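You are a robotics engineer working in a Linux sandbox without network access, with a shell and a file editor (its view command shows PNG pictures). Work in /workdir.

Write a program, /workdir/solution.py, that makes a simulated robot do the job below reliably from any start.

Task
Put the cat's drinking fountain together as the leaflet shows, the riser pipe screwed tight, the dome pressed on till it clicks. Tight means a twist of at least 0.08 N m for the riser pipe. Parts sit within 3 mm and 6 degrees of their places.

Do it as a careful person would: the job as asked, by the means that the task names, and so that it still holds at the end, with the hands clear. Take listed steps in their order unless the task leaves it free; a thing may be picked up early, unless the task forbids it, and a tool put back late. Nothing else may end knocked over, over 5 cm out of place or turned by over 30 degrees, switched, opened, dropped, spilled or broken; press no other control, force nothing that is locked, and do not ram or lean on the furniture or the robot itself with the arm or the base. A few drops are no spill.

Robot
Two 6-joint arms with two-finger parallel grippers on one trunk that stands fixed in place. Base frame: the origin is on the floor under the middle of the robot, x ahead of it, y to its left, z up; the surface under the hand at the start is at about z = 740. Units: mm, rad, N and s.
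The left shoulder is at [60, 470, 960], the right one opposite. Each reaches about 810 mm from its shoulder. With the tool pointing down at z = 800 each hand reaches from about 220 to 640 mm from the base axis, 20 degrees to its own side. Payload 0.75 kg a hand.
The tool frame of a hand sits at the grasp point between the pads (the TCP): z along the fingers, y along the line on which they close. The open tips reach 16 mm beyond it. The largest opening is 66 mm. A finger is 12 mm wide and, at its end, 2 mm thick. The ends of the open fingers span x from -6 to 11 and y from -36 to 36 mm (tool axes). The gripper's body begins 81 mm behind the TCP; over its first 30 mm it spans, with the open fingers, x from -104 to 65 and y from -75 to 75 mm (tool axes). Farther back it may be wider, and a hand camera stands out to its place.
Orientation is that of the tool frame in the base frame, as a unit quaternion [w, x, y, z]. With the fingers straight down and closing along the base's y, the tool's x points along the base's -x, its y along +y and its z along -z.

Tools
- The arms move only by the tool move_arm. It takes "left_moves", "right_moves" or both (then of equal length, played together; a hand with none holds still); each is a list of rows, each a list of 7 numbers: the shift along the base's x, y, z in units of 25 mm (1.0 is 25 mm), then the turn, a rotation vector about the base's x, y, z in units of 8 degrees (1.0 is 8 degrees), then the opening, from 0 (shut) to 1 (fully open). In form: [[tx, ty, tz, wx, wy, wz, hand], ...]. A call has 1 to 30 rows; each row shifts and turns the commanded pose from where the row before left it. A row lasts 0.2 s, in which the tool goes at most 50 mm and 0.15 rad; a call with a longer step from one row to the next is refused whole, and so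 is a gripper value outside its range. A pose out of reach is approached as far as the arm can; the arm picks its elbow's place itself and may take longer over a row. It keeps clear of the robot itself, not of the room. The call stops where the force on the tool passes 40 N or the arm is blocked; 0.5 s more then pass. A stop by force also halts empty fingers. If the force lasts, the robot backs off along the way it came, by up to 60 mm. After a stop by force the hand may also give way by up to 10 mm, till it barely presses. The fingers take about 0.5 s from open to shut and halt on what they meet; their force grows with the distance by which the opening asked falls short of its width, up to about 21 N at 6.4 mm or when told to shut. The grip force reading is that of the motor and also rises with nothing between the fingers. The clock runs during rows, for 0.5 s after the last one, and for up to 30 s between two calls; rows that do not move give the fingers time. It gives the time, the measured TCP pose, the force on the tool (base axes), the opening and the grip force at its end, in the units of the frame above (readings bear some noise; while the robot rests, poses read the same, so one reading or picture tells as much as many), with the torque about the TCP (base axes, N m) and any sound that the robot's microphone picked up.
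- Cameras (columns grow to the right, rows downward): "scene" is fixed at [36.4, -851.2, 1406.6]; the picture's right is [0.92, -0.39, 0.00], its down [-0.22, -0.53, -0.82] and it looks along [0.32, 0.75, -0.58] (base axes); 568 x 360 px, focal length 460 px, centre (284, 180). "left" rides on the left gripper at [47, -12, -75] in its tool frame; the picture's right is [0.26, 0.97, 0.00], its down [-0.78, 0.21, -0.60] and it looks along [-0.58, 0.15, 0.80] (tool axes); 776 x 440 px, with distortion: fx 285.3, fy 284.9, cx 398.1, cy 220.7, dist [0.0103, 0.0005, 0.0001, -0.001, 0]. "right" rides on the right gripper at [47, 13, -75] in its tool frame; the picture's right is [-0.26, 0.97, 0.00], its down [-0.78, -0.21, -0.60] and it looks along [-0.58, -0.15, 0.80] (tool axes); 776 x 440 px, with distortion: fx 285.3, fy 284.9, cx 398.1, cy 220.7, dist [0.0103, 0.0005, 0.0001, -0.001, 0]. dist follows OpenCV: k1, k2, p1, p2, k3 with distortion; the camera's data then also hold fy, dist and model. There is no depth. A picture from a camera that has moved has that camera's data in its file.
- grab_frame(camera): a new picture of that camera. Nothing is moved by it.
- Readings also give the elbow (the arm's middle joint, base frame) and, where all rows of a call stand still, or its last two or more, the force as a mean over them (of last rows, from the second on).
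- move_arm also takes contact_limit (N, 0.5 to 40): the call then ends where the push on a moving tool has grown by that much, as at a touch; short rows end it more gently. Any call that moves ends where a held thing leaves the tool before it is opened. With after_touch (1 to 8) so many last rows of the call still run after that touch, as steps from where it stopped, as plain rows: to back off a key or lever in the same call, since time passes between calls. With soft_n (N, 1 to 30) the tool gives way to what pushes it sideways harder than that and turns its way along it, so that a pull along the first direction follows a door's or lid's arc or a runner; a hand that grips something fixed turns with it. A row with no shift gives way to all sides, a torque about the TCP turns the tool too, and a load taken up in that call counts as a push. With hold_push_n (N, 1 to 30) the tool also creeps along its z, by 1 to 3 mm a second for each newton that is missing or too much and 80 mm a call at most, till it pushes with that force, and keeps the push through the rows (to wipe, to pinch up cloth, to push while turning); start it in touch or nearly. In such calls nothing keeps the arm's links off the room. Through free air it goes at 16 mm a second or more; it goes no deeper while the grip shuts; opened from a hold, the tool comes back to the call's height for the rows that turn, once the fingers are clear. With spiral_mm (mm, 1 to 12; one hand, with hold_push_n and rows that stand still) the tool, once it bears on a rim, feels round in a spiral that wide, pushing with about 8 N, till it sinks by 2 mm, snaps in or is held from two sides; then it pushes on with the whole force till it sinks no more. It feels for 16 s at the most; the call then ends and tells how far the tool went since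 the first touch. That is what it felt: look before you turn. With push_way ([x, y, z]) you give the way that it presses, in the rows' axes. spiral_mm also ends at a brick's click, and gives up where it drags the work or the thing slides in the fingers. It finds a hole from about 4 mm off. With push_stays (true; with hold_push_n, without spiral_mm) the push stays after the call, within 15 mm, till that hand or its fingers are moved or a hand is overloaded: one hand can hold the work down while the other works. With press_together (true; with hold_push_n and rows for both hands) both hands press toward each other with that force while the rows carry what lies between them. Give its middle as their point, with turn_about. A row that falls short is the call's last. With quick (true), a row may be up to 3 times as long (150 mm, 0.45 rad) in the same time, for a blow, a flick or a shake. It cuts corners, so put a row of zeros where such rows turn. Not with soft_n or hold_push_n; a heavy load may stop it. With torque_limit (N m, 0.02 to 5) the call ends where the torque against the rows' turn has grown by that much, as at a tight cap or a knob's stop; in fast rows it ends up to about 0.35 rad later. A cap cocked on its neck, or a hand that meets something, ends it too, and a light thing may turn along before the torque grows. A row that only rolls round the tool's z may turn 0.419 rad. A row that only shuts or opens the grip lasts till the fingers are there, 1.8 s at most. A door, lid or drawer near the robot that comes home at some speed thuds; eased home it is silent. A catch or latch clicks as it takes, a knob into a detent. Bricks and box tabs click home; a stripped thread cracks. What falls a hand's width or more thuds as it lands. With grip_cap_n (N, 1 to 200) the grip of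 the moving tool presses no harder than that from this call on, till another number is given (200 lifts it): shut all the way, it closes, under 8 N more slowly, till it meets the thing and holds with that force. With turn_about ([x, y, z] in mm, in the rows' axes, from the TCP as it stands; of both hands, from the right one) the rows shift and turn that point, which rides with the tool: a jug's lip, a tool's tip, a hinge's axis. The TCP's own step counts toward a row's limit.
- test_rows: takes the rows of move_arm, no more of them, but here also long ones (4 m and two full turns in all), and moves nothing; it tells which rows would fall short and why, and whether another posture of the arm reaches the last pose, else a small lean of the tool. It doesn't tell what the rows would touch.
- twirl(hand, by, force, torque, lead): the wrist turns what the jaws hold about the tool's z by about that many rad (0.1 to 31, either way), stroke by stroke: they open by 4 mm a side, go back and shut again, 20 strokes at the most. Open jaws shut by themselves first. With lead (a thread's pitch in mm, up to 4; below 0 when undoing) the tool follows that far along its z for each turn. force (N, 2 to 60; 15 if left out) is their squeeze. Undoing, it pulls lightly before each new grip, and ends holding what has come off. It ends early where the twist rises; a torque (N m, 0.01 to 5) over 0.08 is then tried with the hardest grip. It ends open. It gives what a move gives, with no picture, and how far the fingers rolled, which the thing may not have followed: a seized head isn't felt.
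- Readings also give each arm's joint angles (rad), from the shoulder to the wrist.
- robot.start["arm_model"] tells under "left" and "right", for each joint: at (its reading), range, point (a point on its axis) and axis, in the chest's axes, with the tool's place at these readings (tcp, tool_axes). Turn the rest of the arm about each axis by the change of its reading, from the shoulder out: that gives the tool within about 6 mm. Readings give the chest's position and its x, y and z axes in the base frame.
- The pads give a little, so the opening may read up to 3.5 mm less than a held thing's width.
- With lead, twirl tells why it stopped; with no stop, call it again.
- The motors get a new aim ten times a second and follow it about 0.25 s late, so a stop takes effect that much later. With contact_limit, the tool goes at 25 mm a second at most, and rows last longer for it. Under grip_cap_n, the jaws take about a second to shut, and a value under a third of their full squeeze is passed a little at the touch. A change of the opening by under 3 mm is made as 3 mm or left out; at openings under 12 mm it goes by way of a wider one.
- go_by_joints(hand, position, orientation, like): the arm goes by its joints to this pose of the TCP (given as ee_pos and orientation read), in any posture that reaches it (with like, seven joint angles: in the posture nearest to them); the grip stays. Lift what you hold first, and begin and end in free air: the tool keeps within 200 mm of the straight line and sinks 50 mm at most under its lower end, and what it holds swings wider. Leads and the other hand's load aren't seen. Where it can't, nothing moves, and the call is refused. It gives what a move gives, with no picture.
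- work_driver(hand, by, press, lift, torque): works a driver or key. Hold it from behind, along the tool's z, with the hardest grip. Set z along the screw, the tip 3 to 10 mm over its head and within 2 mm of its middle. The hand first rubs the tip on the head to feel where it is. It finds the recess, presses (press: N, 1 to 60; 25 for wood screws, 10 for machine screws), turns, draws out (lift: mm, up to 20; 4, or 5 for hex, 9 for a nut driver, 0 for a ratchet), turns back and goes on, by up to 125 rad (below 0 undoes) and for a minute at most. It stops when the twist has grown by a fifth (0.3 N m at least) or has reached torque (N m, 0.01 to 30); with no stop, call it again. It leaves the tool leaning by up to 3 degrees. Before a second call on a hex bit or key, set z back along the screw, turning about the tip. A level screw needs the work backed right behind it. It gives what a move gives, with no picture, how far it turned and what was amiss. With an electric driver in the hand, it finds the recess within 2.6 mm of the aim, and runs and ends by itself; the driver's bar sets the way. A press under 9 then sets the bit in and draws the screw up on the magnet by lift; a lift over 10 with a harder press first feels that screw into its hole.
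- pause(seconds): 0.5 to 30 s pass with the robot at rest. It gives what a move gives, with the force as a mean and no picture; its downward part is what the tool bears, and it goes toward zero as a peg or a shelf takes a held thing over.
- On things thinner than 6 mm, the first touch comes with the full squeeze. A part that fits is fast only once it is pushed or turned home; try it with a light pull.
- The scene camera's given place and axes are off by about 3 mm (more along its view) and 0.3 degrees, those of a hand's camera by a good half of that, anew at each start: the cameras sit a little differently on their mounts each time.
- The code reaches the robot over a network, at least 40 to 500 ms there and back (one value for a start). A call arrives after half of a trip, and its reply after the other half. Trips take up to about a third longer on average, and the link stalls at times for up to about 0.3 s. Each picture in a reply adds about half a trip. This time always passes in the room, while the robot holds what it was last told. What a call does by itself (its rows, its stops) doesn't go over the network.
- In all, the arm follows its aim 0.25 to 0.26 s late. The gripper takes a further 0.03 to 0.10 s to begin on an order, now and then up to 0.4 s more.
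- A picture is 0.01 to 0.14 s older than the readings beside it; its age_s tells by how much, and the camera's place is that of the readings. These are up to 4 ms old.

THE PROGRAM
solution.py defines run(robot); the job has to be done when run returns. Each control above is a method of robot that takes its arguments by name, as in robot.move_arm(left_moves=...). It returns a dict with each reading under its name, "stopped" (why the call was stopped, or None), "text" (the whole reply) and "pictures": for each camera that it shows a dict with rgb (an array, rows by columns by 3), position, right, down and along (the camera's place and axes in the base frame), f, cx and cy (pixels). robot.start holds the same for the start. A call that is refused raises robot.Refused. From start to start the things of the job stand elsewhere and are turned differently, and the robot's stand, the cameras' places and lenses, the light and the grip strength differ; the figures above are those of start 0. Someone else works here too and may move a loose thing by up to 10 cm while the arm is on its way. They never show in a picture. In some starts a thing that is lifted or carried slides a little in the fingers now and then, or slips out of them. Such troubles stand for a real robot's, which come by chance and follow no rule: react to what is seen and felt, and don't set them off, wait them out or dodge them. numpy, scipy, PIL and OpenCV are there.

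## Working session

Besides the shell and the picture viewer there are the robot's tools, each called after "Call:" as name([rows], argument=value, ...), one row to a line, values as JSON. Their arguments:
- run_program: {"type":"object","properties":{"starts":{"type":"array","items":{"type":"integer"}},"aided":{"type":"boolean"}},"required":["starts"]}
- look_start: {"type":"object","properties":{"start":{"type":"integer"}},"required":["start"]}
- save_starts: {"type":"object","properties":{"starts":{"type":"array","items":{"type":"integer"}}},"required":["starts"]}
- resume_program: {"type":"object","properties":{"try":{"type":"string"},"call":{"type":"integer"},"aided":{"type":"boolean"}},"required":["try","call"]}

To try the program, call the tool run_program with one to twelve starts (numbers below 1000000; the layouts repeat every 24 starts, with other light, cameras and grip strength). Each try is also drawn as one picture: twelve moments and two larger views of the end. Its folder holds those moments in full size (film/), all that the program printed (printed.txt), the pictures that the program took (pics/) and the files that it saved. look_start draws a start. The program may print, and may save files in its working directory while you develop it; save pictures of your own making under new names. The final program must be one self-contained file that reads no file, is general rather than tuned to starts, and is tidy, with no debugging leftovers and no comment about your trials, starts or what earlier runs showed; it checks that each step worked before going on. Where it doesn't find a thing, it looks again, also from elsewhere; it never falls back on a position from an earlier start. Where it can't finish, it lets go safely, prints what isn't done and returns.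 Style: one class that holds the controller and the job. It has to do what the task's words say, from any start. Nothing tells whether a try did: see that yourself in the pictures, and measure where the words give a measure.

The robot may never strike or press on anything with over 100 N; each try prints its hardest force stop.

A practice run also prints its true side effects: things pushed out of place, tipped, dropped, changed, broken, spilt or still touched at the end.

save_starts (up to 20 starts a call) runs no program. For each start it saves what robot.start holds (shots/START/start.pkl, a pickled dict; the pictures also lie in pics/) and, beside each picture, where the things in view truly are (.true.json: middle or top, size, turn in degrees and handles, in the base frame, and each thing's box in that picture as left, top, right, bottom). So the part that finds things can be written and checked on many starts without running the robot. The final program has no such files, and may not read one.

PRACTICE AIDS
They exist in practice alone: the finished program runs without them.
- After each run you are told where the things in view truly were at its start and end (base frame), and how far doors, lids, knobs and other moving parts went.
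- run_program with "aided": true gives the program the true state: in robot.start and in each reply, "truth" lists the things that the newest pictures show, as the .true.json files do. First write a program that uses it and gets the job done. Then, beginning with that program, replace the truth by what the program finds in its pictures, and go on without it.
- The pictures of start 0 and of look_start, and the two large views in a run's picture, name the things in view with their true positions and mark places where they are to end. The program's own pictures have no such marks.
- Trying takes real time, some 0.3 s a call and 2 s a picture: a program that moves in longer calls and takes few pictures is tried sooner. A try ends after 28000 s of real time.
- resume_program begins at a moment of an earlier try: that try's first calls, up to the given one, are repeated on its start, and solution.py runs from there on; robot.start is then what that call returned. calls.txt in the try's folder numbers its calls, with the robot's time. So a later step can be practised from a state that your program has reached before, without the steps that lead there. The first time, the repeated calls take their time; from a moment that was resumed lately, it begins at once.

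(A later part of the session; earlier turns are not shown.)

Call:
run_program(starts=[110,111,112,113,114,115,116,117,118,119,120,121])

```text
start 110: the program ran to its end; ended at 809 s after 440 calls; force stops 0; side effects: none; picture: runs/049_start110/film.png
truly, at the start (base frame, mm): fountain basin middle [553.0, -74.0, 771.0], turned -110.0 degrees; water pump middle [491.0, 121.0, 764.0], turned -79.0 degrees; foam block middle [279.0, 172.0, 755.0], turned 104.0 degrees; foam block middle [424.0, 101.0, 759.0], turned -81.0 degrees; filter deck middle [604.0, 210.0, 752.0], turned -87.0 degrees; carbon filter middle [449.0, 296.0, 751.0], turned -90.0 degrees; carbon filter middle [483.0, 206.0, 751.0], turned 14.0 degrees; drinking dish middle [600.0, -373.0, 757.0], turned -90.0 degrees; spacer middle [469.0, -408.0, 755.0], turned 31.0 degrees; cascade saucer middle [448.0, -301.0, 753.0], turned -90.0 degrees; riser pipe middle [423.0, -395.0, 791.0], turned -90.0 degrees; bubbler dome middle [445.0, -465.0, 755.0], turned -90.0 degrees; filter tray middle [537.0, 207.0, 745.0], turned -87.0 degrees; dish tray middle [535.0, -373.0, 749.0], turned -90.0 degrees
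truly, at the end (base frame, mm): fountain basin middle [300.0, -21.0, 771.0], turned -110.0 degrees; filter deck middle [300.0, -20.0, 790.0], turned -110.0 degrees; carbon filter middle [282.0, -73.0, 794.0], turned 70.0 degrees; carbon filter middle [319.0, 32.0, 794.0], turned -110.0 degrees; drinking dish middle [300.0, -20.0, 809.0], turned -110.0 degrees; spacer middle [300.0, -20.0, 833.0], turned 92.0 degrees; cascade saucer middle [300.0, -21.0, 853.0], turned -52.0 degrees; riser pipe middle [300.0, -21.0, 826.0], turned 130.0 degrees; bubbler dome middle [300.0, -21.0, 874.0], turned -24.0 degrees; dish tray middle [535.0, -373.0, 749.0], turned -90.0 degrees; filter tray middle [537.0, 207.0, 745.0], turned -87.0 degrees
The fountain is put together.

start 111: the program ran to its end; ended at 879 s after 473 calls; force stops 0; side effects: none; picture: runs/049_start111/film.png
truly, at the start (base frame, mm): fountain basin middle [522.0, 12.0, 771.0], turned -177.0 degrees; water pump middle [485.0, 224.0, 764.0], turned -82.0 degrees; foam block middle [311.0, 284.0, 755.0], turned -5.0 degrees; foam block middle [417.0, 207.0, 759.0], turned -84.0 degrees; filter deck middle [603.0, 307.0, 752.0], turned -90.0 degrees; carbon filter middle [370.0, 467.0, 747.0], turned -73.0 degrees; carbon filter middle [452.0, 323.0, 751.0], turned -87.0 degrees; drinking dish middle [600.0, -273.0, 757.0], turned -90.0 degrees; spacer middle [483.0, -303.0, 755.0], turned -90.0 degrees; cascade saucer middle [448.0, -201.0, 753.0], turned -90.0 degrees; riser pipe middle [423.0, -295.0, 791.0], turned -90.0 degrees; bubbler dome middle [445.0, -365.0, 755.0], turned -90.0 degrees; filter tray middle [535.0, 307.0, 745.0], turned -90.0 degrees
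truly, at the end (base frame, mm): fountain basin middle [317.0, -3.0, 771.0], turned -176.0 degrees; filter deck middle [317.0, -3.0, 790.0], turned -176.0 degrees; carbon filter middle [372.0, 1.0, 794.0], turned -176.0 degrees; carbon filter middle [261.0, -6.0, 794.0], turned -176.0 degrees; drinking dish middle [317.0, -2.0, 809.0], turned 4.0 degrees; spacer middle [317.0, -2.0, 833.0], turned -60.0 degrees; cascade saucer middle [317.0, -2.0, 853.0], turned -52.0 degrees; riser pipe middle [317.0, -3.0, 826.0], turned 118.0 degrees; bubbler dome middle [317.0, -3.0, 874.0], turned -58.0 degrees; filter tray middle [535.0, 307.0, 745.0], turned -90.0 degrees; dish tray middle [535.0, -273.0, 749.0], turned -90.0 degrees
The fountain is put together.

start 112: the program ran to its end; ended at 942 s after 463 calls; force stops 0; side effects: none; picture: runs/049_start112/film.png
truly, at the start (base frame, mm): fountain basin middle [521.0, 12.0, 771.0], turned 82.0 degrees; water pump middle [485.0, 224.0, 764.0], turned -82.0 degrees; foam block middle [281.0, 257.0, 755.0], turned 134.0 degrees; foam block middle [417.0, 207.0, 759.0], turned -84.0 degrees; filter deck middle [603.0, 307.0, 752.0], turned -90.0 degrees; carbon filter middle [452.0, 400.0, 751.0], turned -93.0 degrees; carbon filter middle [447.0, 313.0, 751.0], turned -154.0 degrees; drinking dish middle [608.0, -292.0, 757.0], turned -93.0 degrees; spacer middle [254.0, -240.0, 751.0], turned 155.0 degrees; cascade saucer middle [460.0, -212.0, 753.0], turned -93.0 degrees; riser pipe middle [430.0, -304.0, 791.0], turned -93.0 degrees; bubbler dome middle [448.0, -375.0, 755.0], turned -93.0 degrees; filter tray middle [535.0, 307.0, 745.0], turned -90.0 degrees; dish tray middle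 [543.0, -288.0, 749.0], turned -93.0 degrees
truly, at the end (base frame, mm): fountain basin middle [326.0, -1.0, 771.0], turned 81.0 degrees; filter deck middle [327.0, -1.0, 790.0], turned -99.0 degrees; carbon filter middle [335.0, 54.0, 794.0], turned 81.0 degrees; carbon filter middle [318.0, -55.0, 794.0], turned -100.0 degrees; drinking dish middle [327.0, -1.0, 809.0], turned -99.0 degrees; spacer middle [326.0, -1.0, 833.0], turned 155.0 degrees; cascade saucer middle [326.0, -1.0, 853.0], turned -70.0 degrees; riser pipe middle [326.0, -1.0, 826.0], turned 153.0 degrees; bubbler dome middle [327.0, -1.0, 874.0], turned -71.0 degrees; filter tray middle [535.0, 307.0, 745.0], turned -90.0 degrees; dish tray middle [543.0, -288.0, 749.0], turned -93.0 degrees
The fountain is put together.

start 113: the program ran to its end; ended at 845 s after 463 calls; force stops 0; side effects: none; picture: runs/049_start113/film.png
truly, at the start (base frame, mm): fountain basin middle [542.0, -70.0, 771.0], turned 176.0 degrees; water pump middle [485.0, 124.0, 764.0], turned -82.0 degrees; foam block middle [324.0, 205.0, 755.0], turned -54.0 degrees; foam block middle [417.0, 107.0, 759.0], turned -84.0 degrees; filter deck middle [603.0, 207.0, 752.0], turned -90.0 degrees; carbon filter middle [452.0, 300.0, 751.0], turned -93.0 degrees; carbon filter middle [446.0, 211.0, 751.0], turned 18.0 degrees; drinking dish middle [600.0, -373.0, 757.0], turned -90.0 degrees; spacer middle [463.0, -381.0, 755.0], turned -93.0 degrees; cascade saucer middle [448.0, -301.0, 753.0], turned -90.0 degrees; riser pipe middle [423.0, -395.0, 791.0], turned -90.0 degrees; bubbler dome middle [445.0, -465.0, 755.0], turned -90.0 degrees; filter tray middle [535.0, 207.0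, 745.0], turned -90.0 degrees; dish tray middle [535.0, -373.0, 749.0], turned -90.0 degrees
truly, at the end (base frame, mm): fountain basin middle [327.0, -2.0, 771.0], turned 165.0 degrees; filter deck middle [328.0, -2.0, 790.0], turned 165.0 degrees; carbon filter middle [381.0, -16.0, 794.0], turned 165.0 degrees; carbon filter middle [274.0, 13.0, 794.0], turned -15.0 degrees; drinking dish middle [328.0, -2.0, 809.0], turned -15.0 degrees; spacer middle [327.0, -3.0, 833.0], turned -48.0 degrees; cascade saucer middle [328.0, -3.0, 853.0], turned -45.0 degrees; riser pipe middle [327.0, -2.0, 826.0], turned 120.0 degrees; bubbler dome middle [327.0, -2.0, 874.0], turned -106.0 degrees; dish tray middle [535.0, -373.0, 749.0], turned -90.0 degrees; filter tray middle [535.0, 207.0, 745.0], turned -90.0 degrees
The fountain is put together.

start 114: the program ran to its end; ended at 869 s after 490 calls; force stops 0; side effects: none; picture: runs/049_start114/film.png
truly, at the start (base frame, mm): fountain basin middle [535.0, 17.0, 771.0], turned 83.0 degrees; water pump middle [485.0, 224.0, 764.0], turned -82.0 degrees; foam block middle [362.0, 320.0, 755.0], turned 97.0 degrees; foam block middle [417.0, 207.0, 759.0], turned -84.0 degrees; filter deck middle [603.0, 307.0, 752.0], turned -90.0 degrees; carbon filter middle [452.0, 400.0, 751.0], turned -93.0 degrees; carbon filter middle [452.0, 323.0, 751.0], turned -87.0 degrees; drinking dish middle [600.0, -273.0, 757.0], turned -90.0 degrees; spacer middle [483.0, -303.0, 755.0], turned -90.0 degrees; cascade saucer middle [448.0, -201.0, 753.0], turned -90.0 degrees; riser pipe middle [423.0, -295.0, 791.0], turned -90.0 degrees; bubbler dome middle [445.0, -365.0, 755.0], turned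 -90.0 degrees; dish tray middle [535.0, -273.0, 749.0], turned -90.0 degrees; filter tray middle [535.0, 307.0, 745.0], turned -90.0 degrees
truly, at the end (base frame, mm): fountain basin middle [327.0, -6.0, 771.0], turned 80.0 degrees; filter deck middle [328.0, -6.0, 790.0], turned -100.0 degrees; carbon filter middle [318.0, -60.0, 793.0], turned -100.0 degrees; carbon filter middle [337.0, 49.0, 794.0], turned 80.0 degrees; drinking dish middle [328.0, -5.0, 809.0], turned -100.0 degrees; spacer middle [328.0, -6.0, 833.0], turned -46.0 degrees; cascade saucer middle [327.0, -7.0, 853.0], turned -69.0 degrees; riser pipe middle [327.0, -6.0, 826.0], turned 114.0 degrees; bubbler dome middle [327.0, -6.0, 874.0], turned -94.0 degrees; filter tray middle [537.0, 303.0, 745.0], turned -89.0 degrees; dish tray middle [535.0, -273.0, 749.0], turned -90.0 degrees
The fountain is put together.

start 115: the program ran to its end; ended at 986 s after 433 calls; force stops 0; side effects: none; picture: runs/049_start115/film.png
truly, at the start (base frame, mm): fountain basin middle [531.0, -96.0, 771.0], turned -97.0 degrees; water pump middle [485.0, 124.0, 764.0], turned -82.0 degrees; foam block middle [417.0, 157.0, 759.0], turned -96.0 degrees; foam block middle [417.0, 107.0, 759.0], turned -84.0 degrees; filter deck middle [603.0, 207.0, 752.0], turned -90.0 degrees; carbon filter middle [452.0, 300.0, 751.0], turned -93.0 degrees; carbon filter middle [295.0, 149.0, 747.0], turned 167.0 degrees; drinking dish middle [600.0, -373.0, 757.0], turned -90.0 degrees; spacer middle [483.0, -403.0, 755.0], turned -90.0 degrees; cascade saucer middle [448.0, -301.0, 753.0], turned -90.0 degrees; riser pipe middle [423.0, -395.0, 791.0], turned -90.0 degrees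; bubbler dome middle [445.0, -465.0, 755.0], turned -90.0 degrees; filter tray middle [535.0, 207.0, 745.0], turned -90.0 degrees; dish tray middle [535.0, -373.0, 749.0], turned -90.0 degrees
truly, at the end (base frame, mm): fountain basin middle [284.0, -24.0, 771.0], turned -97.0 degrees; filter deck middle [283.0, -24.0, 790.0], turned -97.0 degrees; carbon filter middle [290.0, 30.0, 794.0], turned -97.0 degrees; carbon filter middle [276.0, -78.0, 794.0], turned 83.0 degrees; drinking dish middle [283.0, -24.0, 809.0], turned -97.0 degrees; cascade saucer middle [284.0, -24.0, 853.0], turned -38.0 degrees; riser pipe middle [284.0, -24.0, 826.0], turned 145.0 degrees; bubbler dome middle [284.0, -24.0, 874.0], turned -96.0 degrees; dish tray middle [535.0, -373.0, 749.0], turned -90.0 degrees; filter tray middle [535.0, 207.0, 745.0], turned -90.0 degrees
The fountain is put together.

start 116: the program ran to its end; ended at 866 s after 465 calls; force stops 0; side effects: none; picture: runs/049_start116/film.png
truly, at the start (base frame, mm): fountain basin middle [526.0, -66.0, 771.0], turned -77.0 degrees; water pump middle [477.0, 124.0, 764.0], turned -83.0 degrees; foam block middle [422.0, 164.0, 759.0], turned -143.0 degrees; foam block middle [409.0, 107.0, 759.0], turned -85.0 degrees; filter deck middle [596.0, 205.0, 752.0], turned -91.0 degrees; carbon filter middle [445.0, 300.0, 751.0], turned -94.0 degrees; carbon filter middle [445.0, 223.0, 751.0], turned -88.0 degrees; drinking dish middle [610.0, -388.0, 757.0], turned -93.0 degrees; spacer middle [251.0, -370.0, 751.0], turned -150.0 degrees; cascade saucer middle [461.0, -309.0, 753.0], turned -93.0 degrees; riser pipe middle [432.0, -402.0, 791.0], turned -93.0 degrees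; bubbler dome middle [450.0, -473.0, 755.0], turned -93.0 degrees; filter tray middle [528.0, 206.0, 745.0], turned -91.0 degrees; dish tray middle [545.0, -385.0, 749.0], turned -93.0 degrees
truly, at the end (base frame, mm): fountain basin middle [293.0, 6.0, 771.0], turned -76.0 degrees; filter deck middle [294.0, 7.0, 790.0], turned -77.0 degrees; carbon filter middle [281.0, 60.0, 793.0], turned -76.0 degrees; carbon filter middle [306.0, -47.0, 794.0], turned -77.0 degrees; drinking dish middle [294.0, 7.0, 809.0], turned -76.0 degrees; cascade saucer middle [294.0, 6.0, 853.0], turned -55.0 degrees; riser pipe middle [294.0, 6.0, 826.0], turned 133.0 degrees; bubbler dome middle [294.0, 6.0, 874.0], turned -20.0 degrees; dish tray middle [545.0, -385.0, 749.0], turned -93.0 degrees; filter tray middle [528.0, 206.0, 745.0], turned -91.0 degrees
The fountain is put together.

start 117: the program ran to its end; ended at 761 s after 422 calls; force stops 0; side effects: none; picture: runs/049_start117/film.png
truly, at the start (base frame, mm): fountain basin middle [568.0, 107.0, 771.0], turned -155.0 degrees; water pump middle [488.0, 302.0, 764.0], turned -81.0 degrees; foam block middle [347.0, 363.0, 755.0], turned 32.0 degrees; foam block middle [420.0, 284.0, 759.0], turned -83.0 degrees; filter deck middle [604.0, 388.0, 752.0], turned -89.0 degrees; carbon filter middle [451.0, 477.0, 751.0], turned -92.0 degrees; carbon filter middle [452.0, 400.0, 751.0], turned -86.0 degrees; drinking dish middle [600.0, -173.0, 757.0], turned -90.0 degrees; spacer middle [483.0, -203.0, 755.0], turned -90.0 degrees; cascade saucer middle [448.0, -101.0, 753.0], turned -90.0 degrees; riser pipe middle [423.0, -195.0, 791.0], turned -90.0 degrees; bubbler dome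 middle [445.0, -265.0, 755.0], turned -90.0 degrees; filter tray middle [536.0, 386.0, 745.0], turned -89.0 degrees; dish tray middle [535.0, -173.0, 749.0], turned -90.0 degrees
truly, at the end (base frame, mm): fountain basin middle [320.0, -11.0, 771.0], turned -124.0 degrees; filter deck middle [321.0, -10.0, 790.0], turned -124.0 degrees; carbon filter middle [290.0, -56.0, 794.0], turned -124.0 degrees; carbon filter middle [351.0, 36.0, 794.0], turned -124.0 degrees; drinking dish middle [321.0, -10.0, 809.0], turned -124.0 degrees; spacer middle [321.0, -11.0, 833.0], turned -64.0 degrees; cascade saucer middle [321.0, -11.0, 853.0], turned -87.0 degrees; riser pipe middle [321.0, -11.0, 826.0], turned 116.0 degrees; bubbler dome middle [321.0, -11.0, 874.0], turned -89.0 degrees; filter tray middle [536.0, 386.0, 745.0], turned -89.0 degrees; dish tray middle [537.0, -175.0, 749.0], turned -90.0 degrees
The fountain is put together.

start 118: the program ran to its end; ended at 990 s after 491 calls; force stops 0; side effects: none; picture: runs/049_start118/film.png
truly, at the start (base frame, mm): fountain basin middle [552.0, -64.0, 771.0], turned -6.0 degrees; water pump middle [485.0, 92.0, 764.0], turned -82.0 degrees; foam block middle [287.0, 167.0, 755.0], turned 19.0 degrees; foam block middle [416.0, 75.0, 759.0], turned -84.0 degrees; filter deck middle [603.0, 174.0, 752.0], turned -90.0 degrees; carbon filter middle [452.0, 268.0, 751.0], turned -93.0 degrees; carbon filter middle [472.0, 187.0, 751.0], turned 80.0 degrees; drinking dish middle [605.0, -391.0, 757.0], turned -92.0 degrees; spacer middle [249.0, -404.0, 751.0], turned -1.0 degrees; cascade saucer middle [455.0, -314.0, 753.0], turned -92.0 degrees; riser pipe middle [427.0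, -408.0, 791.0], turned -92.0 degrees; bubbler dome middle [447.0, -478.0, 755.0], turned -92.0 degrees; filter tray middle [535.0, 175.0, 745.0], turned -90.0 degrees
truly, at the end (base frame, mm): fountain basin middle [328.0, -16.0, 771.0], turned -33.0 degrees; filter deck middle [329.0, -16.0, 790.0], turned -33.0 degrees; carbon filter middle [283.0, 14.0, 794.0], turned 146.0 degrees; carbon filter middle [376.0, -46.0, 794.0], turned -33.0 degrees; drinking dish middle [329.0, -16.0, 809.0], turned -33.0 degrees; spacer middle [328.0, -17.0, 833.0], turned -92.0 degrees; cascade saucer middle [328.0, -17.0, 853.0], turned -62.0 degrees; riser pipe middle [329.0, -16.0, 826.0], turned 148.0 degrees; bubbler dome middle [329.0, -16.0, 874.0], turned 27.0 degrees; dish tray middle [540.0, -389.0, 749.0], turned -92.0 degrees; filter tray middle [535.0, 175.0, 745.0], turned -90.0 degrees
The fountain is put together.

start 119: the program ran to its end; ended at 767 s after 426 calls; force stops 0; side effects: none; picture: runs/049_start119/film.png
truly, at the start (base frame, mm): fountain basin middle [528.0, 27.0, 771.0], turned 103.0 degrees; water pump middle [485.0, 224.0, 764.0], turned -82.0 degrees; foam block middle [323.0, 281.0, 755.0], turned -37.0 degrees; foam block middle [417.0, 207.0, 759.0], turned -84.0 degrees; filter deck middle [603.0, 307.0, 752.0], turned -90.0 degrees; carbon filter middle [452.0, 400.0, 751.0], turned -93.0 degrees; carbon filter middle [452.0, 323.0, 751.0], turned -87.0 degrees; drinking dish middle [607.0, -283.0, 757.0], turned -89.0 degrees; spacer middle [484.0, -283.0, 755.0], turned -178.0 degrees; cascade saucer middle [454.0, -214.0, 753.0], turned -89.0 degrees; riser pipe middle [430.0, -308.0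, 791.0], turned -89.0 degrees; bubbler dome middle [453.0, -378.0, 755.0], turned -89.0 degrees; dish tray middle [542.0, -284.0, 749.0], turned -89.0 degrees; filter tray middle [535.0, 307.0, 745.0], turned -90.0 degrees
truly, at the end (base frame, mm): fountain basin middle [320.0, -1.0, 771.0], turned 98.0 degrees; filter deck middle [320.0, 0.0, 790.0], turned -82.0 degrees; carbon filter middle [312.0, 55.0, 794.0], turned 98.0 degrees; carbon filter middle [327.0, -54.0, 794.0], turned -82.0 degrees; drinking dish middle [321.0, 0.0, 809.0], turned -82.0 degrees; spacer middle [321.0, 0.0, 833.0], turned -141.0 degrees; cascade saucer middle [321.0, 0.0, 853.0], turned -52.0 degrees; riser pipe middle [321.0, -1.0, 826.0], turned 132.0 degrees; bubbler dome middle [321.0, 0.0, 874.0], turned -113.0 degrees; filter tray middle [535.0, 307.0, 745.0], turned -90.0 degrees; dish tray middle [542.0, -284.0, 749.0], turned -89.0 degrees
The fountain is put together.

start 120: the program ran to its end; ended at 816 s after 464 calls; force stops 0; side effects: none; picture: runs/049_start120/film.png
truly, at the start (base frame, mm): fountain basin middle [585.0, -87.0, 771.0], turned 80.0 degrees; water pump middle [485.0, 124.0, 764.0], turned -82.0 degrees; foam block middle [426.0, 218.0, 759.0], turned 63.0 degrees; foam block middle [417.0, 107.0, 759.0], turned -84.0 degrees; filter deck middle [603.0, 207.0, 752.0], turned -90.0 degrees; carbon filter middle [452.0, 300.0, 751.0], turned -93.0 degrees; carbon filter middle [273.0, 160.0, 747.0], turned 143.0 degrees; drinking dish middle [600.0, -373.0, 757.0], turned -90.0 degrees; spacer middle [325.0, -378.0, 751.0], turned 77.0 degrees; cascade saucer middle [448.0, -301.0, 753.0], turned -90.0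 degrees; riser pipe middle [423.0, -395.0, 791.0], turned -90.0 degrees; bubbler dome middle [445.0, -465.0, 755.0], turned -90.0 degrees; filter tray middle [535.0, 207.0, 745.0], turned -90.0 degrees; dish tray middle [535.0, -373.0, 749.0], turned -90.0 degrees
truly, at the end (base frame, mm): fountain basin middle [281.0, -26.0, 771.0], turned 82.0 degrees; filter deck middle [281.0, -26.0, 790.0], turned -98.0 degrees; carbon filter middle [272.0, -81.0, 794.0], turned -98.0 degrees; carbon filter middle [289.0, 28.0, 794.0], turned 82.0 degrees; drinking dish middle [280.0, -25.0, 809.0], turned -98.0 degrees; spacer middle [280.0, -27.0, 833.0], turned 131.0 degrees; cascade saucer middle [280.0, -27.0, 853.0], turned -45.0 degrees; riser pipe middle [280.0, -26.0, 826.0], turned 137.0 degrees; bubbler dome middle [280.0, -26.0, 874.0], turned -95.0 degrees; dish tray middle [535.0, -373.0, 749.0], turned -90.0 degrees; filter tray middle [535.0, 207.0, 745.0], turned -90.0 degrees
The fountain is put together.

start 121: the program ran to its end; ended at 857 s after 459 calls; force stops 0; side effects: none; picture: runs/049_start121/film.png
truly, at the start (base frame, mm): fountain basin middle [538.0, -28.0, 771.0], turned -173.0 degrees; water pump middle [535.0, 174.0, 764.0], turned -82.0 degrees; foam block middle [323.0, 194.0, 755.0], turned -2.0 degrees; foam block middle [467.0, 157.0, 759.0], turned -84.0 degrees; filter deck middle [653.0, 257.0, 752.0], turned -90.0 degrees; carbon filter middle [502.0, 350.0, 751.0], turned -93.0 degrees; carbon filter middle [502.0, 273.0, 751.0], turned -87.0 degrees; drinking dish middle [660.0, -343.0, 757.0], turned -92.0 degrees; spacer middle [353.0, -323.0, 751.0], turned 94.0 degrees; cascade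 saucer middle [511.0, -265.0, 753.0], turned -92.0 degrees; riser pipe middle [483.0, -358.0, 791.0], turned -92.0 degrees; bubbler dome middle [502.0, -429.0, 755.0], turned -92.0 degrees; filter tray middle [585.0, 257.0, 745.0], turned -90.0 degrees; dish tray middle [596.0, -340.0, 749.0], turned -92.0 degrees
truly, at the end (base frame, mm): fountain basin middle [352.0, -3.0, 771.0], turned -173.0 degrees; filter deck middle [352.0, -3.0, 790.0], turned -173.0 degrees; carbon filter middle [297.0, -10.0, 794.0], turned -173.0 degrees; carbon filter middle [407.0, 4.0, 794.0], turned -173.0 degrees; drinking dish middle [353.0, -2.0, 809.0], turned 7.0 degrees; spacer middle [352.0, -3.0, 833.0], turned 137.0 degrees; cascade saucer middle [352.0, -3.0, 853.0], turned -51.0 degrees; riser pipe middle [352.0, -3.0, 826.0], turned 127.0 degrees; bubbler dome middle [352.0, -3.0, 874.0], turned -82.0 degrees; dish tray middle [596.0, -340.0, 749.0], turned -92.0 degrees; filter tray middle [585.0, 257.0, 745.0], turned -90.0 degrees
The fountain is put together.
```

```bash
cd /workdir; md5sum solution.py; ls runs/049_start110; for d in runs/049_*; do echo "$d: $(cat $d/printed.txt | tr '\n' '|')"; done; sed -n '1,6p;195,205p' runs/049_start110/calls.txt | cut -c1-260; grep -ci "snap\|click" runs/049_*/calls.txt; grep -i "crack\|thud" runs/049_*/calls.txt | cut -c1-200 | head; ls runs/049_start110/pics | head -8; ls runs/049_start110/pics | wc -l
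```

```text
32652b2dd8c81457d6f5e942ba65abef  solution.py
calls.txt
film
film.png
pics
printed.txt
solution.py
runs/049_start110: The fountain is put together.|
runs/049_start111: The fountain is put together.|
runs/049_start112: The fountain is put together.|
runs/049_start113: The fountain is put together.|
runs/049_start114: The fountain is put together.|
runs/049_start115: The fountain is put together.|
runs/049_start116: The fountain is put together.|
runs/049_start117: The fountain is put together.|
runs/049_start118: The fountain is put together.|
runs/049_start119: The fountain is put together.|
runs/049_start120: The fountain is put together.|
runs/049_start121: The fountain is put together.|
1 2.4 s move_arm
2 4.6 s move_arm
3 4.7 s grab_frame
4 12.4 s move_arm
5 12.4 s grab_frame
6 20.4 s move_arm
195 380.2 s move_arm
196 382.0 s move_arm
197 385.0 s move_arm
198 388.0 s move_arm
199 391.0 s move_arm
200 394.0 s move_arm
201 395.4 s move_arm
202 396.8 s move_arm
203 398.2 s move_arm
204 399.6 s move_arm
205 401.0 s move_arm
runs/049_start110/calls.txt:0
runs/049_start111/calls.txt:0
runs/049_start112/calls.txt:0
runs/049_start113/calls.txt:0
runs/049_start114/calls.txt:0
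runs/049_start115/calls.txt:0
runs/049_start116/calls.txt:0
runs/049_start117/calls.txt:0
runs/049_start118/calls.txt:0
runs/049_start119/calls.txt:0
runs/049_start120/calls.txt:0
runs/049_start121/calls.txt:0
000_left.json
000_left.png
000_right.json
000_right.png
000_scene.json
000_scene.png
003_left.json
003_left.png
254
```

```bash
cd /workdir; cat > chk.py <<'E'
import glob,cv2,numpy as np,sys,json
ims=[]
for d in sorted(glob.glob(f'runs/{sys.argv[1]}_*')):
    best=None
    for f in sorted(glob.glob(d+'/pics/*.png')):
        n=int(f.split('/')[-1][:3])
        if not 150<n<330: continue
        im=cv2.imread(f); h=cv2.cvtColor(im,cv2.COLOR_BGR2HSV); H,S,V=[h[...,k].astype(int) for k in range(3)]
        blue=(H>100)&(H<125)&(S>120)&(V>40); yel=(H>15)&(H<32)&(S>120)&(V>60)
        if blue.sum()>25000 and yel.sum()>1500: best=f,im,np.argwhere(yel).mean(0)
    f,im,c=best; y=int(np.clip(c[0]-140,0,160)); x=int(np.clip(c[1]-200,0,376)); im=im[y:y+280,x:x+400].copy()
    cv2.putText(im,d[-3:]+' '+f.split('/')[-1][:3],(5,20),0,.6,(0,255,255),2); ims.append(im)
while len(ims)%4: ims.append(0*ims[0])
cv2.imwrite('pics/chk.png',np.vstack([np.hstack(ims[k:k+4]) for k in range(0,len(ims),4)]))
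E
OMP_NUM_THREADS=1 python chk.py 049
```

```text
(no output)
```

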